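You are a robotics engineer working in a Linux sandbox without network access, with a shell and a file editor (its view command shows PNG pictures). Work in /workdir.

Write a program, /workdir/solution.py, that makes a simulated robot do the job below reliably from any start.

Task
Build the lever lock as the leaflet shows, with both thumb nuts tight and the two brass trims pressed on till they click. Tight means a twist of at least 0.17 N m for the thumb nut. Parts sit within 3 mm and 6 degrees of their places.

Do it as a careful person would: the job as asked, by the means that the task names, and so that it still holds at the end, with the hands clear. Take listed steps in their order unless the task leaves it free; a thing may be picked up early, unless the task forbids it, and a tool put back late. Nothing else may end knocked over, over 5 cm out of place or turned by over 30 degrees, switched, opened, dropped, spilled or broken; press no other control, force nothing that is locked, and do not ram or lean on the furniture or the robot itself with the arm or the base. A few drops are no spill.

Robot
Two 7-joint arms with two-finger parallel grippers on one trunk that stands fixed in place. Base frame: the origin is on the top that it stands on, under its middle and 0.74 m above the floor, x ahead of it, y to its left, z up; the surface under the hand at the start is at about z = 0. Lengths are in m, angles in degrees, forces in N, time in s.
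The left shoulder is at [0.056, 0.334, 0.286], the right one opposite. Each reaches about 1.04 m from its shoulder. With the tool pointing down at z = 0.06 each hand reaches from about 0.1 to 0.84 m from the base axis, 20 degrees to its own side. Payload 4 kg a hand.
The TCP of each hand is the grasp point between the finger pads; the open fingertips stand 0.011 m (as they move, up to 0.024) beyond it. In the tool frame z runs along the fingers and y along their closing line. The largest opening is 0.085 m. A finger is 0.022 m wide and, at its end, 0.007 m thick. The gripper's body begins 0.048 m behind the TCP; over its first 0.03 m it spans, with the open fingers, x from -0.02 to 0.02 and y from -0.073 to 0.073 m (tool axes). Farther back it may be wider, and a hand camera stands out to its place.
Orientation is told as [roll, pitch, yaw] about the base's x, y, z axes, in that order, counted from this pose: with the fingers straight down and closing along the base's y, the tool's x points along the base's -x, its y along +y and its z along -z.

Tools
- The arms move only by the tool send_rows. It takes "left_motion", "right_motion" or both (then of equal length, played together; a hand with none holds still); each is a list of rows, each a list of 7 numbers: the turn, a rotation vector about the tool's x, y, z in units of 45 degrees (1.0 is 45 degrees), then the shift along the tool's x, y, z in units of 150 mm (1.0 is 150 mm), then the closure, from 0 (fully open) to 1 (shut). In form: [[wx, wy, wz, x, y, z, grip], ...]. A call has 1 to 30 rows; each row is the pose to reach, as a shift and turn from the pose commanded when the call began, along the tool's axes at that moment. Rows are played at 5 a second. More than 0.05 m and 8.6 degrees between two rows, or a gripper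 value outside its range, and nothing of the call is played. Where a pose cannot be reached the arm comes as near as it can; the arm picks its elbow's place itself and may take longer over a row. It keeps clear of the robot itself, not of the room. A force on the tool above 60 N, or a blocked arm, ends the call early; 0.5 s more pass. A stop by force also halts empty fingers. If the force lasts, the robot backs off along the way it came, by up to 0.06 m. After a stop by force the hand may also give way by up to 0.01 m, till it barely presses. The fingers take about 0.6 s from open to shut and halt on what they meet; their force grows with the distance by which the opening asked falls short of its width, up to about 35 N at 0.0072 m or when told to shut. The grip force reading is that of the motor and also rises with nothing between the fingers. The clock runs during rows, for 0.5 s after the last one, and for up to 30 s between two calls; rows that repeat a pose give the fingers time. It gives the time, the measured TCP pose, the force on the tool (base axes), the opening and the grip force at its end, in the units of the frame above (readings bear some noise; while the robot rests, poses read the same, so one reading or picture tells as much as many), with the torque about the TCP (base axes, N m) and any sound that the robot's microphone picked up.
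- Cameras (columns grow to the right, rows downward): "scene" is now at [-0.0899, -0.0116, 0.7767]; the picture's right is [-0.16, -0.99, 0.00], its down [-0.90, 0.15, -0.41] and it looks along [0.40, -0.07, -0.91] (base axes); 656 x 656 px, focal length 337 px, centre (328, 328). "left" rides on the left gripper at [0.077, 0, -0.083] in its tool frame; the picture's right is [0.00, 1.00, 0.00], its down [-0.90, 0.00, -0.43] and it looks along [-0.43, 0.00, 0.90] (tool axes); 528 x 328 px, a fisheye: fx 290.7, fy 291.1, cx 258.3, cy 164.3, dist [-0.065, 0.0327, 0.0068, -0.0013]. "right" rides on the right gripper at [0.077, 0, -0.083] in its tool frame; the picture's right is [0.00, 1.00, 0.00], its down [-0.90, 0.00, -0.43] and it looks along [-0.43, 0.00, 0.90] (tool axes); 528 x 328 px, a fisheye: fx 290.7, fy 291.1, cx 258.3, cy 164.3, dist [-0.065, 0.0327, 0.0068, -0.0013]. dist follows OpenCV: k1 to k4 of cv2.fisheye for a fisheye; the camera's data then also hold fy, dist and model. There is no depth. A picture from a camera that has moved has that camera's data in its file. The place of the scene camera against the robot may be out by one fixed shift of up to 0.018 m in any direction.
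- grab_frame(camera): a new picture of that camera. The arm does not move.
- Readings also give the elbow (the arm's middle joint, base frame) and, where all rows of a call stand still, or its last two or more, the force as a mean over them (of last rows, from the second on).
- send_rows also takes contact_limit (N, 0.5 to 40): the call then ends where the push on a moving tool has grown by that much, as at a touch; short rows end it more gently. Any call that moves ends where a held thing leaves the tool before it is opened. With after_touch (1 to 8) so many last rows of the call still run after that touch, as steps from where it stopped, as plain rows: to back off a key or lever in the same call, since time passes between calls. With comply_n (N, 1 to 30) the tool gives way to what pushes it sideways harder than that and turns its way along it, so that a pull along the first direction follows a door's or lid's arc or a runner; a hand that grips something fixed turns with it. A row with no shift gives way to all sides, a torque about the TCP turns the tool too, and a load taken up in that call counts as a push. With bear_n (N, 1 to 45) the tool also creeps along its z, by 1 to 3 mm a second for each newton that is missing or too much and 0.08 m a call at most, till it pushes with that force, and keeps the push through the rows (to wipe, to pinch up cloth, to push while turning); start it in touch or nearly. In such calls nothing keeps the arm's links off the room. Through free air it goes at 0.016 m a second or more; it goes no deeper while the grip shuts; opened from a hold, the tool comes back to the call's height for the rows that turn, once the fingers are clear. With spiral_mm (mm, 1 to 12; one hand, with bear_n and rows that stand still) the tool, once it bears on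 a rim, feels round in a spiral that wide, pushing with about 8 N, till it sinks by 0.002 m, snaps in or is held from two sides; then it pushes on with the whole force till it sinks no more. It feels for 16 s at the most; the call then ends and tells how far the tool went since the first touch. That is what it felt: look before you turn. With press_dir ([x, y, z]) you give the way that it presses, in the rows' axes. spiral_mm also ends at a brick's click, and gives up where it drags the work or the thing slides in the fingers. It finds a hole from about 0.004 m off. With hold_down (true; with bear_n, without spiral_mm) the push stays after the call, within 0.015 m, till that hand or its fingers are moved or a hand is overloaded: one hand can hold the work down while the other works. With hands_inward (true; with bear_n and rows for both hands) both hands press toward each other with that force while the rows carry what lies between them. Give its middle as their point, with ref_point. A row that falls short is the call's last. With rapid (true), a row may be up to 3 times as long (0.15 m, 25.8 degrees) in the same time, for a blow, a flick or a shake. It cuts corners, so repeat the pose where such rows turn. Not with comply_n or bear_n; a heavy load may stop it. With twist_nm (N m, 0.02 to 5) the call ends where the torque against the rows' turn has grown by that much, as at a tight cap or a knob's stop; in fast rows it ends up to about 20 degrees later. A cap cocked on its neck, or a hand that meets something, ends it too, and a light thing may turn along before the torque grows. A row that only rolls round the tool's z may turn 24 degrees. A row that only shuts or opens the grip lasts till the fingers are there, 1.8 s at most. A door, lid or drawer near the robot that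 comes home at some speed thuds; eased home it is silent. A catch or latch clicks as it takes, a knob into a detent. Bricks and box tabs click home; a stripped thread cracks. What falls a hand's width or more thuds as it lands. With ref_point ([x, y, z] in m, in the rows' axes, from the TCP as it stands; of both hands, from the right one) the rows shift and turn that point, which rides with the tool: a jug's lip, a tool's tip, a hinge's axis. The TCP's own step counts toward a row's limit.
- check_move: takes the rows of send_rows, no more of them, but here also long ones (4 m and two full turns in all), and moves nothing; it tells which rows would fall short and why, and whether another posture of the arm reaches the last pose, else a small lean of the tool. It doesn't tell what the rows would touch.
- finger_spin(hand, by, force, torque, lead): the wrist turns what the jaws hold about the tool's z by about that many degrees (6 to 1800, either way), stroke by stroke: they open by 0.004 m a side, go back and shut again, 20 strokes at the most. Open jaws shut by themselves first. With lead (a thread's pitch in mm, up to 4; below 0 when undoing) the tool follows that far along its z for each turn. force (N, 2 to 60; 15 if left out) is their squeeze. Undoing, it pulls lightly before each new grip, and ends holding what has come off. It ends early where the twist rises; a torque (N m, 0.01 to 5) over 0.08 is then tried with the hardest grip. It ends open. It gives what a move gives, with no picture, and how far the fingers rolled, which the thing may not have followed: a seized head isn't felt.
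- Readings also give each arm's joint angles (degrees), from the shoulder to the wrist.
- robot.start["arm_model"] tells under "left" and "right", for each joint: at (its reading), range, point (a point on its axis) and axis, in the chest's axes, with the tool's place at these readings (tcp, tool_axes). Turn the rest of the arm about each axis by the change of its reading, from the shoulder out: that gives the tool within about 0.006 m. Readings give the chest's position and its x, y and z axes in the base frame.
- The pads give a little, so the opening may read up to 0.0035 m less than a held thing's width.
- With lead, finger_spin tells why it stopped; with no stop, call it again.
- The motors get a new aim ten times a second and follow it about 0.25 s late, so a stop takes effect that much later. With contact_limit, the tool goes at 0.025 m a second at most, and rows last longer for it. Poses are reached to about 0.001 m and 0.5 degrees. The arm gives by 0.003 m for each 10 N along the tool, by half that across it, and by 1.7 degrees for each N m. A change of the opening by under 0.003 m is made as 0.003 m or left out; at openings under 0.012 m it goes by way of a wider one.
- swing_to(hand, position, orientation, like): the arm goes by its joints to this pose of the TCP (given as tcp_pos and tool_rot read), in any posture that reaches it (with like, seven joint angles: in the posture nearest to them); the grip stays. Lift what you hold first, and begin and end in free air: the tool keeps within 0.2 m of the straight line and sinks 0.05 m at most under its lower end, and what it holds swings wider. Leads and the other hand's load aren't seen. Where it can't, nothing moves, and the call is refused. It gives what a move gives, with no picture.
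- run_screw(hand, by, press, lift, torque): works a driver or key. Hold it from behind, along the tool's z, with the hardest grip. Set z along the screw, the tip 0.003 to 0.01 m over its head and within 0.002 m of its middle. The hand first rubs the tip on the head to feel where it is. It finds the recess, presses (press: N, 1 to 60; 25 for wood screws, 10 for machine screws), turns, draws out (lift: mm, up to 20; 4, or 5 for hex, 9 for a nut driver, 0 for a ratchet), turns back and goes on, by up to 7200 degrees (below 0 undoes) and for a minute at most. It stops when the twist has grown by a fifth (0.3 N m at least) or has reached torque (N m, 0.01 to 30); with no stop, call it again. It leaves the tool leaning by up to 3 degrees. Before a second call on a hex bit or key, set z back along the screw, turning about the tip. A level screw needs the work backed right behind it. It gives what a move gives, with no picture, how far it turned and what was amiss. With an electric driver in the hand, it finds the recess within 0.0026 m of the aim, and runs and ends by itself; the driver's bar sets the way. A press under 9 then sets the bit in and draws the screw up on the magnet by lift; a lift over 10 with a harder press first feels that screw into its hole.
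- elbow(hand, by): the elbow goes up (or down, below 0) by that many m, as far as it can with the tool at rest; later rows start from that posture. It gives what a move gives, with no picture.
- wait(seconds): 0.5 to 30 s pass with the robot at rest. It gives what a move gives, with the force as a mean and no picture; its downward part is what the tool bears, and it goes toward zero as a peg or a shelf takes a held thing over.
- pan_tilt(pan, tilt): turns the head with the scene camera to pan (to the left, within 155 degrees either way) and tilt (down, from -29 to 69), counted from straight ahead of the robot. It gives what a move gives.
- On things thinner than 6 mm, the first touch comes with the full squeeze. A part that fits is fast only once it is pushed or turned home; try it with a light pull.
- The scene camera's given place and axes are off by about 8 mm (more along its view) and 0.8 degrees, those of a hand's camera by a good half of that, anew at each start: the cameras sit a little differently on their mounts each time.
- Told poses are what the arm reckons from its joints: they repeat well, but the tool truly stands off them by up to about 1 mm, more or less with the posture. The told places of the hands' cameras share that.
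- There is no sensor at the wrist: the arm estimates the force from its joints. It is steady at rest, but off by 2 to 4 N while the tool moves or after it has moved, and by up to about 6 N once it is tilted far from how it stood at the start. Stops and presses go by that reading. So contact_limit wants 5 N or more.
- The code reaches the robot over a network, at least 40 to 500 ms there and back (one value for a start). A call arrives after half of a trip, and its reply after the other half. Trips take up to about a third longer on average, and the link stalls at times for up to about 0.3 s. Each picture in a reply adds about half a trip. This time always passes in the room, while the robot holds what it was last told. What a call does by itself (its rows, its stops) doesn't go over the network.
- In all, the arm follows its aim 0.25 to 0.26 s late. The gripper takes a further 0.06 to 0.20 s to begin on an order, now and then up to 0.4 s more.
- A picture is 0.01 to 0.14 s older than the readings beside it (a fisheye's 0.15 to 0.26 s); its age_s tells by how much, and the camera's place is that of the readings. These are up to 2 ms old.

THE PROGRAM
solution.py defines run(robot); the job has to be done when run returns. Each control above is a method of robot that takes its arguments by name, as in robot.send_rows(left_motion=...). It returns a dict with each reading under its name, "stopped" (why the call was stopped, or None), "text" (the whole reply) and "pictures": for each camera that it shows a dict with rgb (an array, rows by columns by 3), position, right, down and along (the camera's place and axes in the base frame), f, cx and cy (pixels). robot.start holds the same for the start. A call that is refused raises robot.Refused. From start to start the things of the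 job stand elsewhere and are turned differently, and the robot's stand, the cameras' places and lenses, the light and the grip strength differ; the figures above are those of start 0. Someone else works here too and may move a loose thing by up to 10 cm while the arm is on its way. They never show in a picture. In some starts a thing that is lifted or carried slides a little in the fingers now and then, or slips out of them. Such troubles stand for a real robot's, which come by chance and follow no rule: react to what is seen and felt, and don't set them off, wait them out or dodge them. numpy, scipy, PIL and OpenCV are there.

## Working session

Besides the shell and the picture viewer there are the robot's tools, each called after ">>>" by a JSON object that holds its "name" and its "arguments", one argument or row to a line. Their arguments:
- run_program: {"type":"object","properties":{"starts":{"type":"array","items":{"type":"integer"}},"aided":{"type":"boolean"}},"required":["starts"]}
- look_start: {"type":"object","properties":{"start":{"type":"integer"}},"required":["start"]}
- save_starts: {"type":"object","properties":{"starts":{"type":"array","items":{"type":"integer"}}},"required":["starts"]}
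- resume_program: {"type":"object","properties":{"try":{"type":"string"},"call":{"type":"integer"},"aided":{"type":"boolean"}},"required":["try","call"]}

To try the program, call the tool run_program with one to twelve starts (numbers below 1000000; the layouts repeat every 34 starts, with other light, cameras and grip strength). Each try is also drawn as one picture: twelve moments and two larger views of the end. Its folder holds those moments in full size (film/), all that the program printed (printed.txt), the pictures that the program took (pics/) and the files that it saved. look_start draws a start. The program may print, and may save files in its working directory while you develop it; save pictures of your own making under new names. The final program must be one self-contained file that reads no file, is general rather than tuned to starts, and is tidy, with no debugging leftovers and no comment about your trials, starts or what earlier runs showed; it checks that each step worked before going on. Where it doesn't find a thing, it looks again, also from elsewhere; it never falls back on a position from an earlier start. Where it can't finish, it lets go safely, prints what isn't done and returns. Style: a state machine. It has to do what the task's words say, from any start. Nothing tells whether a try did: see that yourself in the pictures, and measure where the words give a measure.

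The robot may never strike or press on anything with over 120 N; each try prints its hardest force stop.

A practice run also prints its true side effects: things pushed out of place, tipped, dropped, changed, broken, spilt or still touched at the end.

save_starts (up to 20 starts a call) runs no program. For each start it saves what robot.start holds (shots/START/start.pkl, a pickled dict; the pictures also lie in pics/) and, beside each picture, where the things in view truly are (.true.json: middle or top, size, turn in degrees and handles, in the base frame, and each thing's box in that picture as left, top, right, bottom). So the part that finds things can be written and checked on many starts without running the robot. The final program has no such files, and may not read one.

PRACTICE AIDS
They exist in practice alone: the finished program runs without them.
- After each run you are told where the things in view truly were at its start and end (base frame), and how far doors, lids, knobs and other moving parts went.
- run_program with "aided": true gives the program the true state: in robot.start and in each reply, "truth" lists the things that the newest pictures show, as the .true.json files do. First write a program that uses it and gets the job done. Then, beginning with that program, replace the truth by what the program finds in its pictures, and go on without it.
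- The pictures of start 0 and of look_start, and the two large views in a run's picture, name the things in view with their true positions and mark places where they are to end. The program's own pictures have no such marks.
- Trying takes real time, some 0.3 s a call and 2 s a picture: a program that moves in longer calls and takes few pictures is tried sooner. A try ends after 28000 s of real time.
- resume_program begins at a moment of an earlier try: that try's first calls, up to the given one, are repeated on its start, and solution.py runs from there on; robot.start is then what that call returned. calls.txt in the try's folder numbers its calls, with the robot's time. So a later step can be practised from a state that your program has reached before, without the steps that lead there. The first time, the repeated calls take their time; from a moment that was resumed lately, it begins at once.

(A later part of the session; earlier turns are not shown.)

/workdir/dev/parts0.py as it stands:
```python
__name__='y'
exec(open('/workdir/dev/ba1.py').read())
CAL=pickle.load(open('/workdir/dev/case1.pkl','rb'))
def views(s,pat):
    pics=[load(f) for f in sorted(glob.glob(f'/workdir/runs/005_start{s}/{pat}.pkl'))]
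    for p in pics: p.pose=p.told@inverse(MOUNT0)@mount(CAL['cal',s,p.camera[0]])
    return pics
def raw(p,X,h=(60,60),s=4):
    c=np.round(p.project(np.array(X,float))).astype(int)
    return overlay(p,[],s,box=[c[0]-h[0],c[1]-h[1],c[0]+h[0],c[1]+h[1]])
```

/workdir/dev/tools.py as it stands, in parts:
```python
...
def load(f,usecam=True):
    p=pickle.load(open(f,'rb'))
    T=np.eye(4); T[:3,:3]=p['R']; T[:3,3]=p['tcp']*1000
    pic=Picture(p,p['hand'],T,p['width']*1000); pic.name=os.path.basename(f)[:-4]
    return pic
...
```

```bash
cd /workdir && cat dev/base0.py dev/tools.py dev/ba1.py dev/parts1.py dev/fing.py
```

```text
import time, pickle, os
import numpy as np, cv2
from scipy.spatial.transform import Rotation as Rot
np.set_printoptions(precision=4, suppress=True, linewidth=200)
R0=np.diag([-1.,1,-1])
def rpy(r,p,y): return Rot.from_euler('xyz',[r,p,y],degrees=True).as_matrix()@R0
def to_rpy(R): return Rot.from_matrix(R@R0.T).as_euler('xyz',degrees=True)
class Bot:
    def __init__(s,robot):
        s.r=robot; s.last=robot.start; s.grip={'left':0.,'right':0.}; s.shots=[]
    def pose(s,h):
        return np.array(s.last[h+'_tcp_pos'],float), rpy(*s.last[h+'_tool_rot'])
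    def call(s,name,**k):
        t=time.time()
        r=getattr(s.r,name)(**k)
        if 'left_tcp_pos' in r: s.last=r
        s.dt=time.time()-t
        return r
    def move(s,h,p=None,R=None,g=None,step=0.04,hold=0,**k):
        p0,Ra=s.pose(h)
        p=p0 if p is None else np.array(p,float); R=Ra if R is None else R
        if g is not None: s.grip[h]=g
        d=Ra.T@(p-p0); w=Rot.from_matrix(Ra.T@R).as_rotvec(degrees=True)
        n=max(1,int(np.ceil(max(np.linalg.norm(d)/step,np.linalg.norm(w)/8))))
        if n+hold>30:
            s.move(h,p0+Ra@d/2,Ra@Rot.from_rotvec(w/2,degrees=True).as_matrix(),step=step,**k)
            return s.move(h,p,R,step=step,hold=hold,**k)
        rows=[[*(w*min(i,n)/n/45),*(d*min(i,n)/n/0.15),s.grip[h]] for i in range(1,n+hold+1)]
        r=s.call('send_rows',**{h+'_motion':[[float(x) for x in q] for q in rows]},**k)
        if r['stopped']: print('STOPPED',r['stopped'])
        return r
    def snap(s,h,name):
        r=s.call('grab_frame',camera=h)
        pic=dict(r['pictures'][h])
        if h!='scene':
            pic['tcp'],pic['R']=s.pose(h); pic['width']=s.last[h+'_width']
        pic['truth']=r.get('truth'); pic['hand']=h
        pickle.dump(pic,open(name+'.pkl','wb'))
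        cv2.imwrite(name+'.png',pic['rgb'][:,:,::-1])
        return pic
import sys, os, glob, pickle, time
sys.path.insert(0,'/workdir/dev')
for _f in sorted(glob.glob('/workdir/src/[1-8]*.py')):
    exec(compile(open(_f).read(),_f,'exec'))
np.set_printoptions(precision=2,suppress=True,linewidth=200)
def load(f,usecam=True):
    p=pickle.load(open(f,'rb'))
    T=np.eye(4); T[:3,:3]=p['R']; T[:3,3]=p['tcp']*1000
    pic=Picture(p,p['hand'],T,p['width']*1000); pic.name=os.path.basename(f)[:-4]
    return pic
def overlay(pic,items,s=4,pad=25,box=None,rot=True,others=()):
    """items: (shape,pose) list -> BGR crop with the model edges drawn"""
    uvs=[]
    for sh,T in items:
        idx,_=pic.visible(sh,T,[o for o in list(items)+list(others) if o[0] is not sh])
        uvs.append(pic.project(apply(T,sh.points[idx])))
    if box is None:
        a=np.concatenate(uvs); c=(a.min(0)+a.max(0))/2 if len(a) else np.array([260,160])
        if np.ndim(pad): h=np.array(pad)
        else: h=(a.max(0)-a.min(0))/2+pad
        box=[*np.round(c-h).astype(int),*(np.round(c-h).astype(int)+np.round(2*h).astype(int))]
    M=np.array([[s,0,-box[0]*s+(s-1)/2],[0,s,-box[1]*s+(s-1)/2]],float)
    im=cv2.warpAffine(np.ascontiguousarray(pic.rgb[:,:,::-1]),M,(int((box[2]-box[0])*s),int((box[3]-box[1])*s)),flags=cv2.INTER_CUBIC)
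    for k,uv in enumerate(uvs):
        for q in uv@M[:,:2].T+M[:,2]:
            cv2.circle(im,tuple(np.round(q*16).astype(int)),10,[(0,255,0),(255,0,255),(0,0,255),(255,255,0)][k%4],-1,cv2.LINE_AA,4)
    if rot: im=cv2.rotate(im,cv2.ROTATE_180)
    cv2.putText(im,getattr(pic,'name',''),(3,14),0,0.5,(0,255,255),1)
    return im
def tile(ims,out,cols=3):
    h=max(i.shape[0] for i in ims); w=max(i.shape[1] for i in ims)
    ims=[cv2.copyMakeBorder(i,0,h-i.shape[0],0,w-i.shape[1],0) for i in ims]
    while len(ims)%cols: ims.append(ims[0]*0)
    cv2.imwrite(out,np.vstack([np.hstack(ims[i:i+cols]) for i in range(0,len(ims),cols)]))
def rectify(pic,T,x0,x1,y0,y1,res=0.1,grid=5):
    u,v=np.meshgrid(np.arange(x0,x1,res),np.arange(y1,y0,-res))
    m=pic.project(apply(T,np.stack([u,v,0*u],-1))).astype(np.float32)
    im=cv2.remap(np.ascontiguousarray(pic.rgb[:,:,::-1]),m[...,0],m[...,1],cv2.INTER_CUBIC)
    if grid:
        for x in range(int(np.ceil(x0/grid)*grid),int(x1)+1,grid):
            for y in range(int(np.ceil(y0/grid)*grid),int(y1)+1,grid):
                cv2.circle(im,(round((x-x0)/res),round((y1-y)/res)),3 if x==0 and y==0 else 1,(0,0,255) if x%10==0 and y%10==0 else (0,255,0),-1)
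            if x%10==0: cv2.putText(im,str(x),(round((x-x0)/res)-8,im.shape[0]-3),0,0.4,(255,255,0),1)
        for y in range(int(np.ceil(y0/10)*10),int(y1)+1,10): cv2.putText(im,str(y),(1,round((y1-y)/res)+4),0,0.4,(255,255,0),1)
    cv2.putText(im,getattr(pic,'name',''),(30,14),0,0.5,(0,255,255),1)
    return im
def mount(x): return shift(77,0,-83)@nudge(x)@shift(-77,0,83)@MOUNT0
exec(open('/workdir/dev/tools.py').read())
from scipy.optimize import least_squares
def joint_fit(pics,build,par,T0,free_pose=(0,1,2,3,4,5),fixed=(),reaches=(3,2,1.2,1,0.8,0.8),percam=True,prior_cam=None,others=lambda pic:[],verbose=True,lens=False,per=(1e3,1e3)):
    """optimise shape parameters, and either the object pose or a pose per picture"""
    names=[k for k in par if k not in fixed]; par=dict(par)
    Ts=[T0.copy() for p in pics] if not isinstance(T0,list) else [t.copy() for t in T0]
    nf=len(free_pose); npz=len(pics) if percam else 1
    for reach in reaches:
        sh=build(par); dP=[]
        for k in names:
            q=dict(par); q[k]+=1e-4; s2=build(q)
            dP.append((s2.points-sh.points)/1e-4 if len(s2.points)==len(sh.points) else sh.points*0)
        n=len(names)+nf*npz+(5 if lens else 0); H=np.zeros((n,n)); g=np.zeros(n); rs=[]
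        for i,pic in enumerate(pics):
            T=Ts[i]; idx,out=pic.visible(sh,T,others(pic))
            if len(idx)<5: continue
            P=sh.points[idx]; px,nr=pic.normals(apply(T,P),sh.tangents[idx]@T[:3,:3].T)
            off,st=pic.edges_near(px,nr,reach)
            w=np.clip(st/15,0,1)**2/(1+(off/(0.4*reach))**2)**2
            J=np.zeros((len(P),n))
            for j,d in enumerate(dP): J[:,j]=np.sum((pic.project(apply(T,P+1e-3*d[idx]))-px)*nr,1)/1e-3
            for j,a in enumerate(free_pose):
                J[:,len(names)+(i*nf if percam else 0)+j]=np.sum((pic.project(apply(T@nudge(np.eye(6)[a]*1e-3),P))-px)*nr,1)/1e-3
            if lens:
                d=(px-pic.centre)/pic.focal; r2=np.sum(d*d,1)
                J[:,-5]=np.sum(d*nr,1); J[:,-4]=nr[:,0]; J[:,-3]=nr[:,1]; J[:,-2]=np.sum(d*nr,1)*r2*290; J[:,-1]=d[:,1]*nr[:,1]
            H+=J.T@(J*w[:,None]); g+=J.T@(w*off); rs.append((off,w))
        x=np.linalg.solve(H+np.eye(n)*0.3,g)
        for j,k in enumerate(names): par[k]+=x[j]
        for i in range(len(pics)):
            s=np.zeros(6); o=len(names)+(i*nf if percam else 0); s[list(free_pose)]=x[o:o+nf]; Ts[i]=Ts[i]@nudge(s)
            if lens:
                p=pics[i]; p.focal=p.focal+x[-5]+[0,x[-1]]; p.centre=p.centre+x[-4:-2]; p.fisheye=p.fisheye+[x[-2],0,0,0]
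    off,w=np.concatenate(rs,1)
    if verbose:
        sd=np.sqrt(np.diag(np.linalg.inv(H+np.eye(n)*1e-3)))*0.5
        print('rms %.3f meanw %.2f'%(np.sqrt(np.sum(w*off**2)/w.sum()),w.mean()),' '.join(f'{k}={par[k]:.2f}'+('?' if sd[j]>0.15 else '') for j,k in enumerate(names)))
    return par,Ts
def finger_block(pic):
    w=pic.opening/2; tip=11+np.sqrt(57.5**2-(w-5.7)**2)-44
    key=round(w)
    if key not in _fb: _fb[key]=Shape(block(-13,13,w-2,w+14,tip-40,tip+2),block(-13,13,-w-14,-w+2,tip-40,tip+2),block(-22,22,-80,-20,-70,tip-30),block(-22,22,20,80,-70,tip-30),spacing=5)
    return [(_fb[key],pic.pose@inverse(MOUNT0))]
_fb={}
MOUNT0=np.eye(4); MOUNT0[:3,:3]=np.array([[0,1,0],[-.9026,0,-.4305],[-.4305,0,.9026]]).T; MOUNT0[:3,3]=[77,0,-83]
def case_shape(p):
    g=lambda k:p[k]
    F,W=p['F'],p['W']; a,b,t=p['a'],p['b'],p['t']
    S=[prism(np.r_[arc(p['bx']-3,p['by']-3,3,0,90),arc(3-p['bx'],p['by']-3,3,90,180),arc(3-p['bx'],3-p['by'],3,180,270),arc(p['bx']-3,3-p['by'],3,270,360)],p['z0'],p['B']),
       block(-a,a,-b,b,p['B'],F),
       prism([(-a,-b),(a,-b),(a,p['g5']),(a-t,p['g5']),(a-t,t-b),(t-a,t-b),(t-a,p['g1']),(-a,p['g1'])],F,W),
       prism([(a,p['g4']),(a,b),(-a,b),(-a,p['g6']),(t-a,p['g6']),(t-a,b-t),(a-t,b-t),(a-t,p['g4'])],F,W),
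       block(-a,t-a,p['g2'],p['g3'],F,W)]
    for k in ('f','r'):
        S+=[disc(p[k+'x'],p[k+'y'],p[k+'o'],F,p[k+'z']),disc(p[k+'x'],p[k+'y'],p[k+'i'],F,p[k+'z'],True)]
    S+=[lathe(p['px'],p['py'],[(p['pr'],F),(p['pr'],p['pz']-1.5),(p['pr']-1,p['pz'])])]
    for k in ('s1','s2'): S+=[lathe(p[k+'x'],p[k+'y'],[(p['sr'],F),(p['sr'],p['sz']-1.5),(p['sr']-1,p['sz'])])]
    for k in ('p1','p2'): S+=[lathe(p[k+'x'],p[k+'y'],[(p['qr'],F),(p['qr'],p['qz']-1.5),(p['qr']-1,p['qz'])])]
    for k in ('k1','k2','k3','lo','ab'): S+=[block(p[k+'a'],p[k+'b'],p[k+'c'],p[k+'d'],F,p[k+'z'])]
    for x in ('qa','qb'):
        for y in ('qc','qd'): S+=[block(p[x]-p['qw'],p[x]+p['qw'],p[y]-p['qv'],p[y]+p['qv'],F,p['qh'])]
    for sx in (-1,1):
        for sy in (-1,1): S+=[disc(sx*p['cx'],sy*p['cy'],p['cr'],p['B'],p['cz'])]
    for k in 'AB': S+=[disc(p[k+'x'],p[k+'y'],p['cr'],F,p['Az'])]
    S+=[block(p['rx']-p['tw'],p['rx']+p['tw'],p['ry']-p['ri'],p['ty'],F,p['rz'])]
    return Shape(*S,spacing=1.5)
CP=dict(F=21,W=46,a=80,b=60,t=3,bx=83,by=74,z0=0,B=17,g5=-38.5,g4=-26.5,g1=-23.3,g2=6.3,g3=23.5,g6=46,fx=28,fy=-8,fo=15,fi=12,fz=24,rx=-22,ry=-34.3,ro=12,ri=9,rz=24,px=-8,py=-8,pr=3.5,pz=45,
 s1x=-56,s1y=-40,s2x=60,s2y=12,sr=3,sz=59,p1x=14.3,p1y=6.4,p2x=26.2,p2y=11.6,qr=2,qz=32.5,k1a=-35.5,k1b=-25.5,k1c=39.5,k1d=44.5,k1z=30.5,k2a=-35.5,k2b=-25.5,k2c=24.5,k2d=29.5,k2z=30.5,k3a=15,k3b=21,k3c=39.5,k3d=44.5,k3z=30.5,
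 loa=31,lob=33,loc=29,lod=40,loz=25,aba=67,abb=77,abc=26,abd=42,abz=35,qa=37.5,qb=62.5,qc=26,qd=43,qw=2,qv=1.5,qh=27.7,cx=76.5,cy=67.6,cr=3,cz=18.7,Ax=30,Ay=-44.3,Bx=-66,By=16,Az=22.5,tw=1.5,ty=-39)
if __name__=='__main__':
    pics=[load(f) for f in sorted(glob.glob('/workdir/runs/005_start0/case_r*.pkl'))]
    for p in pics:
        tool=p.told@inverse(MOUNT0); p.pose=tool@shift(-3.3,0.16,6.5)@shift(77,0,-83)@turn(-.29,.32,-.31)@shift(-77,0,83)@MOUNT0
    T=planar(294.5,-110.5,0,-90.1)
    par,Ts=joint_fit(pics,case_shape,CP,T,fixed=list(CP),reaches=(4,3,2),others=finger_block)
    par,Ts=joint_fit(pics,case_shape,CP,Ts,fixed=['a','W','fx','fy'],reaches=(3,2,2,1.5,1.2,1,0.8,0.8),others=finger_block)
    sh=case_shape(par)
    pickle.dump((par,Ts),open('/workdir/dev/case0.pkl','wb'))
    tile([overlay(pics[i],[(sh,Ts[i])],3,box=[20,0,510,328],others=finger_block(pics[i])) for i in (0,14)],'/workdir/v/a.png',1)
exec(open('/workdir/dev/parts0.py').read())
def keyhole(r,w,l,y0=0):
    a=np.degrees(np.arcsin(w/r))
    n=np.radians(np.linspace(-90+a,270-a,30))
    return np.r_[np.c_[r*np.cos(n),y0+r*np.sin(n)],[(-w,y0-l),(w,y0-l)]]
def barrel(p):
    a=np.radians(np.linspace(-90+np.degrees(np.arcsin(p['w']/p['R'])),270-np.degrees(np.arcsin(p['w']/p['R'])),34))
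    return Shape(prism(np.r_[np.c_[p['R']*np.cos(a),p['R']*np.sin(a)],keyhole(p['r'],p['w'],1)[:-2][::-1]],0,p['h']))
M={}
M['latch']=(lambda p:Shape(prism([(p['x0'],p['w']),(p['x1'],-p['w']),(p['x2'],-p['w']),(p['x2'],p['w'])],0,p['h']),block(p['x2'],p['x3'],-p['s'],p['s'],0,p['h2']),block(p['x3'],p['x4'],p['y0'],p['y1'],0,p['h3'])),
  dict(x0=-62.5,x1=-50.5,x2=-30,x3=54,x4=62,w=10,s=4,h=18,h2=16,h3=16,y0=-18,y1=10),['x4'],[(0,'latch_l*',planar(237,137,0,92)),(1,'latch_l*',planar(377,279,0,-77))])
M['dead']=(lambda p:Shape(block(p['x0'],p['x1'],-p['w'],p['w'],0,p['h']),block(p['x1'],p['x2'],-p['s'],p['s'],0,p['t']),disc(0,0,p['r'],0,p['t'],True),block(p['a'],p['b'],-p['c'],p['c'],p['t'],p['h2'])),
  dict(x0=-87,x1=-54,x2=12,w=14,s=12,h=18,t=3,r=4,a=-38,b=-32,c=3,h2=24),[],[(1,'dead_l*',planar(296,71,0,2))])
M['foll']=(lambda p:Shape(disc(0,0,p['R'],0,p['h']),block(-p['s'],p['s'],-p['s'],p['s'],0,p['h'],True),prism(apply(turn(z=p['a']),np.c_[rectangle(10.3,p['l'],-p['w'],p['w']),[0]*4])[:,:2],p['z0'],p['z1'])),
  dict(R=10.8,h=22,s=4.4,a=114,l=32,w=3.2,z0=4,z1=13),[],[(1,'foll_l*',planar(372,147,0,44)@shift(2,-10.5))])
M['snib']=(lambda p:Shape(block(p['x0'],-p['n'],-p['w'],p['w'],0,p['h']),block(-p['n'],p['n'],-p['s'],p['s'],0,p['h2']),block(p['n'],p['x1'],-p['v'],p['v'],0,p['h'])),
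  dict(x0=-17,x1=11,n=2.5,w=9,s=5,v=11,h=20,h2=19),[],[(1,'snib_l*',planar(440,78,0,136)@shift(2,0.5))])
M['barrel']=(barrel,dict(R=8.7,r=3.8,w=2.1,h=22),[],[(1,'barrel_l*',planar(579,150,0,150)@shift(-1,1))])
ring=lambda p:Shape(disc(0,0,p['R'],0,p['h']),disc(0,0,p['r'],0,p['h'],True))
M['rose']=(ring,dict(R=16.5,r=6.7,h=8),[],[(0,'rose_l*',planar(223,28))])
M['nut']=(ring,dict(R=12,r=3,h=12),[],[(0,'nut_l*',planar(450,89))])
M['sleeve']=(ring,dict(R=7.2,r=3.4,h=25),[],[(0,'sleeve_r*',planar(217,-213))])
M['oval']=(lambda p:Shape(prism(arc(0,p['c'],p['a'],radius_y=p['b']),0,p['h']),prism(keyhole(p['r'],p['w'],p['l']),0,p['h'],True)),dict(a=11.7,b=16.5,c=-4,h=8,r=4.4,w=2.6,l=14.5),[],[(0,'oval_l*',planar(420,151.5,0,55))])
def lever(p):
    return Shape(prism(np.r_[[(p['x0'],p['w']),(p['x0'],-p['w']),(p['a'],-p['w']),(p['b'],p['d']),(p['c'],p['d']),(p['e'],-p['w']),(0,-p['w'])],arc(0,0,p['R'],-70,70),[(0,p['w'])]],p['z'],p['z']+p['t']),disc(0,0,p['r'],p['z'],p['z']+p['t'],True),
       prism([(p['g0'],-p['g']),(p['g1'],-p['g']),(p['g1'],p['ga']),(p['g2'],p['ga']),(p['g2'],-p['g']),(p['g3'],-p['g']),(p['g3'],p['g']),(p['g2'],p['g']),(p['g2'],p['gb']),(p['g1'],p['gb']),(p['g1'],p['g']),(p['g0'],p['g'])],p['z'],p['z']+p['t'],True))
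LP=dict(x0=-50.3,w=12.8,a=-25,b=-19,c=-8.5,e=-3.5,d=-8.8,R=12,r=4,t=4,z=16,g0=-39.5,g1=-31.5,g2=-25,g3=-16.7,g=4.3,ga=-3,gb=1)
for n,pat,x,y,d,ga in [('purple','lever1[ats]',425,-111,-8.8,-3),('green','lever0[ats]',425,-17,-11.8,0.2),('blue','lever2[ats]',425,-205,-8,-4),('red','lever1[us]',481,-111,-10.8,-0.8),('yellow','lever0[us]',481,-17,-9.8,-1.8)]:
    M[n]=(lever,dict(LP,d=d,ga=ga,gb=ga+3.9),[],[(0,pat,planar(x-.4,y-19,0,-90))])
def plate(p):
    t=p['t']
    return Shape(block(-p['a'],p['a'],-p['b'],p['b'],0,t),block(p['i']-p['a'],p['a']-p['i'],p['i']-p['b'],p['b']-p['i'],t-.01,t,True),block(p['h0'],p['h1'],p['h2'],p['h3'],t,p['h']),
      disc(p['fx'],p['fy'],p['fo'],t,p['z']),disc(p['fx'],p['fy'],p['fi'],t,p['z'],True),prism(arc(p['ox'],p['oy'],p['oa'],radius_y=p['ob']),t,p['z']),prism(arc(p['ox'],p['oy'],p['oa']-p['ow'],radius_y=p['ob']-p['ow']),t,p['z'],True),
      disc(p['fx'],p['fy'],p['fr'],t-.01,t,True),disc(p['s1x'],p['s1y'],p['sr'],t-.01,t,True),disc(p['s2x'],p['s2y'],p['sr'],t-.01,t,True))
M['plate']=(plate,dict(a=80,b=60,t=3,i=3,h0=-38,h1=3,h2=5,h3=19,h=17,fx=28,fy=-8,fo=19.5,fi=17.5,z=5,ox=-22,oy=-38,oa=14.5,ob=19.5,ow=2,fr=6.7,s1x=-56,s1y=-40,s2x=60,s2y=12,sr=3.6),[],[(1,'plate_r*',planar(254,-378,0,109)@shift(0.5,.5))])
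def key(p):
    return Shape(prism(arc(0,p['c'],p['a'],radius_y=p['b']),-p['t'],p['t']),prism(arc(0,p['c2'],p['a2'],radius_y=p['b2']),-p['t'],p['t'],True),pose=turn(z=90)@turn(x=90))
M['key']=(key,dict(c=67,a=16,b=13,c2=69,a2=8.5,b2=6,t=2.5),[],[(0,'key*',planar(452,-298,0,-94))])
def knob(p):
    return Shape(block(-p['s'],p['s'],-p['s'],p['s'],0,p['z0']),lathe(0,0,[(p['r0'],p['z0']),(p['r0'],p['z1']),(p['r1'],p['z1']+1.5),(p['r1'],p['z2']),(p['r3'],p['z2']+3),(p['r4'],p['z2']+7),(p['r5'],p['z2']+12),(p['r6'],p['z2']+17),(p['r7'],p['h']-1.5),(p['r8'],p['h'])]))
M['knob']=(knob,dict(s=3.7,z0=34,r0=10,z1=37,r1=6.5,z2=46,r3=12.5,r4=16.5,r5=18,r6=17,r7=14,r8=9,h=68),[],[(1,'knob*',planar(553,-415,0,6)),(0,'knob*',shift(507,-376,12)@turn(y=76)@shift(0,0,-34))])
def coarse(pics,sh,T,free):
    from scipy.optimize import minimize
    for sig in (4,2):
        G=[cv2.GaussianBlur(np.minimum(np.sqrt(cv2.Sobel(p.image,cv2.CV_32F,1,0)**2+cv2.Sobel(p.image,cv2.CV_32F,0,1)**2).max(2),80),(0,0),sig) for p in pics]
        vis=[p.visible(sh,T,finger_block(p))[0] for p in pics]
        def TT(x):
            s=np.zeros(6); s[list(free)]=x; return T@nudge(s)
        f=lambda x:-sum(cv2.remap(g,p.project(apply(TT(x),sh.points[i])).astype(np.float32)[None],None,cv2.INTER_LINEAR).sum() for p,g,i in zip(pics,G,vis) if len(i))
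        T=TT(minimize(f,np.zeros(len(free)),method='Nelder-Mead',options=dict(initial_simplex=np.r_[np.zeros((1,len(free))),np.eye(len(free))],xatol=0.05,fatol=5)).x)
    return T
ims=[]
for n in sys.argv[1:] or M:
    b,par,fx,sets=M[n]
    for s,pat,T in sets:
        pics=views(s,pat); free=(0,1,5) if tilt_of(T)<1 else range(6)
        T=coarse(pics,b(par),T,free)
        print(n,end=' ')
        q,Ts=joint_fit(pics,b,par,T,free_pose=free,fixed=fx,percam=False,reaches=(3,3,2,2,1.5,1.2,1,1),others=finger_block)
        print('   ',Ts[0][:3,3],round(yaw_of(Ts[0]),1))
    k=min(1,len(pics)-1); im=overlay(pics[k],[(b(q),Ts[0])],4,8,others=finger_block(pics[k])); f=min(1,440/max(im.shape[:2])) if not sys.argv[1:] else 1; ims.append(cv2.resize(im,None,fx=f,fy=f,interpolation=cv2.INTER_AREA))
tile(ims,'/workdir/v/a.png',4)
__name__='x'
exec(open('/workdir/dev/ba1.py').read())
out=pickle.load(open('/workdir/dev/case1.pkl','rb'))
class Lines:
    """bare edge list"""
    def __init__(s,polys):
        P=[];T=[]
        for q,n in polys:
            q=np.array(q,float)
            for a,b in zip(q[:-1],q[1:]):
                t=(np.arange(n)+.5)/n; P.append(a+(b-a)*t[:,None]); T.append(np.tile(unit(b-a),(n,1)))
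        s.points=np.concatenate(P); s.tangents=np.concatenate(T)
    def visible(s,eye): return np.arange(len(s.points)),np.ones(len(s.points),bool)
def fshape(p):
    L=[]
    for s in (-1,1):
        L+=[([(11,s*p['y1'],p['za']+1),(11,s*p['y1'],p['zb']-1)],30),([(11,s*p['y2'],p['za']+1),(11,s*p['y2'],p['zb']-1)],30),
            ([(11,s*(p['y1']+.7),p['za']),(11,s*(p['y2']-.7),p['za'])],8),([(11,s*(p['y1']-1),p['zb']),(11,s*(p['y2']-.7),p['zb'])],8),
            ([(-11,s*p['y0'],p['za']+3),(-11,s*p['y0'],p['zb']-4)],25),([(-7,s*p['y3'],p['zb']),(8,s*p['y3'],p['zb'])],15)]
        for c,r,a0,a1,x in [((p['ky'],p['kz']),p['kr'],10,170,p['kx']),((p['jy'],p['jz']),p['jr'],100,150,p['jx'])]:
            a=arc(c[0],c[1],r,a0,a1) if c[0]==p['ky'] else arc(c[0],c[1],r,10,70)
            L+=[(np.c_[np.full(len(a),x),s*a[:,0],a[:,1]],2)]
    return Lines(L)
FP=dict(y0=43,y1=44.3,y2=49.6,y3=42.8,za=-26.5,zb=9.3,ky=67,kz=-33.5,kr=5.5,kx=13.5,jy=50,jz=-33.5,jr=6.5,jx=17.5)
if __name__=='x':
  sets={}
  for s,h in [(0,'r'),(0,'l'),(1,'r'),(1,'l')]:
    pics=[load(f) for f in sorted(glob.glob(f'/workdir/runs/005_start{s}/*_{h}[0-9]*.pkl'))][::4]
    for p in pics: p.pose=mount(out['cal',s,h])
    sets[s,h]=pics
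    q,_=joint_fit(pics,fshape,FP,np.eye(4),free_pose=(),fixed=['kx','jx'],reaches=(4,3,2,1.5,1,1))
  q,_=joint_fit(sum(sets.values(),[]),fshape,FP,np.eye(4),free_pose=(),fixed=['kx','jx'],reaches=(4,3,2,1.5,1,1))
  for k,pics in sets.items():
    _,Ts=joint_fit(pics,fshape,q,np.eye(4),fixed=list(q),percam=False,reaches=(3,2,1.5,1,1),verbose=False)
    _,T2=joint_fit(pics,fshape,q,np.eye(4),fixed=list(q),reaches=(3,2,1.5,1,1),verbose=False)
    print(k,Ts[0][:3,3],rotation_vector(Ts[0]),np.std([[*t[:3,3],*rotation_vector(t)] for t in T2],0))
  p=sets[0,'r'][2]; p.rgb=(255*(p.rgb/255)**.5).astype(np.uint8)
  tile([overlay(p,[(fshape(q),np.eye(4))],5,box=[330,190,510,328]),overlay(p,[(fshape(q),np.eye(4))],5,box=[10,190,190,328])],'/workdir/v/a.png',2)
```

View /workdir/start0/pics/000_scene.png

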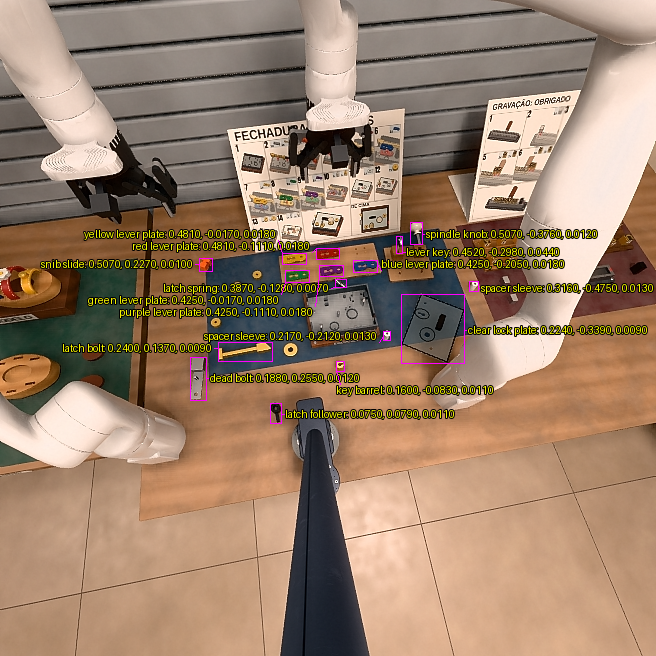

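```bash
cd /workdir && ls runs/004_start0 runs/005_start0 | head -150; ls shots/1 shots/1/pics; cat shots/1/pics/*scene.true.json | head -c 3500; python -c "
import pickle
s=pickle.load(open('shots/1/start.pkl','rb'))
print(s.keys()); print(s['arm_model']); print(s['text'])"
```

```text
runs/004_start0:
calls.txt
case0.pkl
case0.png
film
film.png
leaf0.pkl
leaf0.png
leaf1.pkl
leaf1.png
leaf2.pkl
leaf2.png
leaf3.pkl
leaf3.png
leaf4.pkl
leaf4.png
leaf5.pkl
leaf5.png
leaf6.pkl
leaf6.png
leaf7.pkl
leaf7.png
leaf8.pkl
leaf8.png
pics
printed.txt
solution.py

runs/005_start0:
calls.txt
case_l0a.pkl
case_l0a.png
case_l0b.pkl
case_l0b.png
case_l180a.pkl
case_l180a.png
case_l180b.pkl
case_l180b.png
case_l270a.pkl
case_l270a.png
case_l270b.pkl
case_l270b.png
case_l90a.pkl
case_l90a.png
case_l90b.pkl
case_l90b.png
case_r0a.pkl
case_r0a.png
case_r0b.pkl
case_r0b.png
case_r0s.pkl
case_r0s.png
case_r0t.pkl
case_r0t.png
case_r180a.pkl
case_r180a.png
case_r180b.pkl
case_r180b.png
case_r180s.pkl
case_r180s.png
case_r180t.pkl
case_r180t.png
case_r270a.pkl
case_r270a.png
case_r270b.pkl
case_r270b.png
case_r270s.pkl
case_r270s.png
case_r270t.pkl
case_r270t.png
case_r90a.pkl
case_r90a.png
case_r90b.pkl
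case_r90b.png
case_r90s.pkl
case_r90s.png
case_r90t.pkl
case_r90t.png
film
film.png
key0a.pkl
key0a.png
key0s.pkl
key0s.png
key270a.pkl
key270a.png
key270s.pkl
key270s.png
key90a.pkl
key90a.png
key90s.pkl
key90s.png
knob270a.pkl
knob270a.png
knob270t.pkl
knob270t.png
latch_l0a.pkl
latch_l0a.png
latch_l0s.pkl
latch_l0s.png
latch_l0t.pkl
latch_l0t.png
latch_l180a.pkl
latch_l180a.png
latch_l180t.pkl
latch_l180t.png
latch_l270a.pkl
latch_l270a.png
latch_l90a.pkl
latch_l90a.png
latch_l90s.pkl
latch_l90s.png
lever0a.pkl
lever0a.png
lever0s.pkl
lever0s.png
lever0t.pkl
lever0t.png
lever0u.pkl
lever0u.png
lever1a.pkl
lever1a.png
lever1s.pkl
lever1s.png
lever1t.pkl
lever1t.png
lever1u.pkl
lever1u.png
lever2a.pkl
lever2a.png
lever2s.pkl
lever2s.png
lever2t.pkl
lever2t.png
lever2u.pkl
lever2u.png
nut_l0a.pkl
nut_l0a.png
nut_l0s.pkl
nut_l0s.png
nut_l0t.pkl
nut_l0t.png
nut_l180a.pkl
nut_l180a.png
nut_l180t.pkl
nut_l180t.png
nut_l270a.pkl
nut_l270a.png
nut_l90a.pkl
nut_l90a.png
shots/1:
pics
start.pkl

shots/1/pics:
000_left.json
000_left.png
000_left.true.json
000_right.json
000_right.png
000_right.true.json
000_scene.json
000_scene.png
000_scene.true.json
{"time_s": 0.0, "things": [{"name": "latch bolt", "centre": [0.373, 0.278, 0.009], "size": [0.125, 0.028, 0.018], "yaw": -77.0, "tilt": 0, "foot_top_z": [0.0, 0.018], "box": [182, 301, 223, 322]}, {"name": "latch spring", "centre": [0.478, -0.27, 0.007], "size": [0.032, 0.013, 0.013], "yaw": 39.0, "tilt": 153, "foot_top_z": [-0.002, 0.015]}, {"name": "latch follower", "centre": [0.372, 0.147, 0.011], "size": [0.026, 0.041, 0.022], "yaw": 44.0, "tilt": 0, "foot_top_z": [0.0, 0.022], "box": [240, 297, 248, 311]}, {"name": "snib slide", "centre": [0.44, 0.078, 0.01], "size": [0.028, 0.022, 0.02], "yaw": 136.0, "tilt": 0, "foot_top_z":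 [0.0, 0.02], "box": [255, 278, 266, 289]}, {"name": "dead bolt", "centre": [0.258, 0.071, 0.012], "size": [0.099, 0.028, 0.025], "yaw": 2.0, "tilt": 0, "foot_top_z": [0.0, 0.025], "box": [265, 317, 279, 347]}, {"name": "red lever plate", "centre": [0.478, -0.112, 0.018], "size": [0.063, 0.026, 0.004], "yaw": -93.0, "tilt": 0, "foot_top_z": [0.016, 0.02], "box": [303, 258, 321, 267]}, {"name": "blue lever plate", "centre": [0.418, -0.203, 0.018], "size": [0.063, 0.026, 0.004], "yaw": -93.0, "tilt": 0, "foot_top_z": [0.016, 0.02], "box": [332, 267, 351, 276]}, {"name": "yellow lever plate", "centre": [0.483, -0.018, 0.018], "size": [0.063, 0.026, 0.004], "yaw": -93.0, "tilt": 0, "foot_top_z": [0.016, 0.02], "box": [276, 262, 295, 271]}, {"name": "green lever plate", "centre": [0.427, -0.015, 0.018], "size": [0.063, 0.026, 0.004], "yaw": -93.0, "tilt": 0, "foot_top_z": [0.016, 0.02], "box": [278, 275, 297, 285]}, {"name": "purple lever plate", "centre": [0.422, -0.109, 0.018], "size": [0.063, 0.026, 0.004], "yaw": -93.0, "tilt": 0, "foot_top_z": [0.016, 0.02], "box": [305, 271, 324, 280]}, {"name": "key barrel", "centre": [0.579, 0.15, 0.011], "size": [0.017, 0.017, 0.022], "yaw": 150.0, "tilt": 0, "foot_top_z": [0.0, 0.022], "box": [232, 251, 239, 259]}, {"name": "spacer sleeve", "centre": [0.464, -0.433, 0.013], "size": [0.014, 0.014, 0.025], "yaw": -53.0, "tilt": 0, "foot_top_z": [0.0, 0.025], "box": [396, 245, 402, 253]}, {"name": "spacer sleeve", "centre": [0.514, -0.338, 0.013], "size": [0.014, 0.014, 0.025], "yaw": -130.0, "tilt": 0, "foot_top_z": [0.0, 0.025]}, {"name": "clear lock plate", "centre": [0.254, -0.378, 0.009], "size": [0.16, 0.12, 0.017], "yaw": 109.0, "tilt": 0, "foot_top_z": [0.0, 0.017], "box": [375, 280, 434, 329]}, {"name": "spindle knob", "centre":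 [0.553, -0.415, 0.034], "size": [0.036, 0.036, 0.068], "yaw": 6.0, "tilt": 0, "foot_top_z": [0.0, 0.068], "box": [385, 218, 395, 235]}, {"name": "lever key", "centre": [0.471, -0.315, 0.044], "size": [0.007, 0.032, 0.072], "yaw": -90.0, "tilt": 0, "foot_top_z": [0.008, 0.08], "box": [368, 239, 372, 251]}]}dict_keys(['stopped', 'text', 'time_s', 'left_tcp_pos', 'left_tool_rot', 'left_ft_force', 'left_wrist_torque', 'left_width', 'left_gripper_force', 'left_joint angles', 'left_elbow', 'right_tcp_pos', 'right_tool_rot', 'right_ft_force', 'right_wrist_torque', 'right_width', 'right_gripper_force', 'right_joint angles', 'right_elbow', 'chest position', 'chest axes', 'head pan, tilt', 'pictures', 'arm_model'])
{'left': {'at': [-30.61, 31.62, -70.63, 81.17, 29.7, 87.59, 141.72], 'range': [[-175.0, 175.0], [-126.0, 126.0], [-175.0, 175.0], [2.0, 145.0], [-175.0, 175.0], [-117.0, 117.0], [-175.0, 175.0]], 'point': [[0.06, 0.33, -0.1283], [0.0573, 0.3346, 0.0], [0.149, 0.3963, 0.1792], [0.2406, 0.448, 0.3615], [0.4007, 0.3145, 0.3561], [0.4836, 0.2488, 0.3517], [0.4837, 0.2486, 0.1842]], 'axis': [[0.0, 0.0, -1.0], [-0.5091, 0.8607, 0.0], [0.4513, 0.267, 0.8515], [0.5226, 0.6944, -0.4947], [0.7841, -0.6193, -0.0411], [0.6198, 0.7847, 0.0005], [0.001, -0.0001, -1.0]], 'slides': [False, False, False, False, False, False, False], 'tcp': [0.4838, 0.2486, 0.0422], 'tool_axes': [[-1.0, 0.0004, -0.001], [0.0004, 1.0, -0.0001], [0.001, -0.0001, -1.0]]}, 'right': {'at': [-36.67, 25.75, -84.28, 85.98, 25.66, 91.05, 133.48], 'range': [[-175.0, 175.0], [-126.0, 126.0], [-175.0, 175.0], [2.0, 145.0], [-175.0, 175.0], [-117.0, 117.0], [-175.0, 175.0]], 'point': [[0.06, -0.33, -0.1283], [0.0568, -0.3343, 0.0], [0.1263, -0.394, 0.1895], [0.1954, -0.4447, 0.3818], [0.3348, -0.2897, 0.3887], [0.4077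, -0.2129, 0.3908], [0.4078, -0.2127, 0.2233]], 'axis': [[0.0, 0.0, 1.0], [0.5972, 0.8021, 0.0], [-0.3485, 0.2595, -0.9007], [-0.6593, 0.6152, 0.4323], [-0.689, -0.7245, -0.0199], [-0.7246, 0.6892, -0.0008], [-0.0017, -0.0006, 1.0]], 'slides': [False, False, False, False, False, False, False], 'tcp': [0.4081, -0.2126, 0.0813], 'tool_axes': [[-1.0, 0.0015, -0.0017], [0.0015, 1.0, 0.0006], [0.0017, 0.0006, -1.0]]}}
time_s: 0.0
left_tcp_pos: [0.4837, 0.2485, 0.328]
left_tool_rot: [0.0, -0.1, 0.0]
left_ft_force: [0.0, 0.0, 0.0]
left_wrist_torque: [0.0, 0.0, 0.0]
left_width: 0.0853
left_gripper_force: 0.0
left_joint angles: [-30.6, 31.6, -70.6, 81.2, 29.7, 87.6, 141.7]
left_elbow: [0.241, 0.448, 0.6471]
right_tcp_pos: [0.4081, -0.2126, 0.3669]
right_tool_rot: [0.0, -0.1, -0.1]
right_ft_force: [0.0, 0.0, 0.0]
right_wrist_torque: [0.0, 0.0, 0.0]
right_width: 0.0853
right_gripper_force: 0.2
right_joint angles: [-36.7, 25.8, -84.3, 86.0, 25.7, 91.1, 133.5]
right_elbow: [0.195, -0.445, 0.6679]
chest position: [0.0001, 0.0, 0.2857]
chest axes: [[1.0, 0.0, 0.0], [0.0, 1.0, 0.0], [0.0, 0.0, 1.0]]
head pan, tilt: [-13.8, 67.6]
```

```bash
cd /workdir && python mont.py v/leaf.png 3 - 1.2 runs/004_start0/leaf[0-8].png && python - <<'E'
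import cv2
im=cv2.imread('v/leaf.png'); print(im.shape)
E
python show.py runs/005_start0/case_r0a.png v/c.png - 2 r; cat show.py mont.py; cat runs/005_start1/calls.txt | head -8; cat runs/005_start1/printed.txt | tail -5
```

```text
(1182, 1902, 3)
import sys, cv2, numpy as np
def crop(path, box=None, s=3, out='v/a.png', rot=False):
    im=cv2.imread(path)
    if box: im=im[box[1]:box[3],box[0]:box[2]]
    im=cv2.resize(im,None,fx=s,fy=s,interpolation=cv2.INTER_CUBIC)
    if rot: im=cv2.rotate(im,cv2.ROTATE_180)
    cv2.imwrite(out,im)
if __name__=='__main__':
    a=sys.argv
    box=[int(x) for x in a[3].split(',')] if len(a)>3 and a[3]!='-' else None
    crop(a[1],box,float(a[4]) if len(a)>4 else 3,a[2],len(a)>5)
import sys, cv2, numpy as np, glob, os
def mont(files,out,cols=2,box=None,s=1.5,rot=True):
    ims=[]
    for f in files:
        im=cv2.imread(f)
        if box: im=im[box[1]:box[3],box[0]:box[2]]
        im=cv2.resize(im,None,fx=s,fy=s,interpolation=cv2.INTER_CUBIC)
        if rot: im=cv2.rotate(im,cv2.ROTATE_180)
        cv2.putText(im,os.path.basename(f)[:-4],(3,14),0,0.5,(0,255,0),1); ims.append(im)
    while len(ims)%cols: ims.append(ims[0]*0)
    cv2.imwrite(out,np.vstack([np.hstack(ims[i:i+cols]) for i in range(0,len(ims),cols)]))
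if __name__=='__main__':
    a=sys.argv
    mont(a[5:],a[1],int(a[2]),None if a[3]=='-' else [int(x) for x in a[3].split(',')],float(a[4]))
1 1.9 s send_rows
2 3.7 s send_rows
3 5.8 s send_rows
4 6.2 s grab_frame
5 9.4 s send_rows
6 9.8 s grab_frame
7 13.4 s send_rows
8 13.8 s grab_frame
plate_r90a off [0.0005 0.0104 0.039 ]
plate_r90s off [ 0.0009 -0.0126  0.0356]
plate_r180a off [0.0099 0.0002 0.0386]
plate_r180t off [0.0451 0.0003 0.0498]
plate_r270a off [ 0.0006 -0.0102  0.0395]
```

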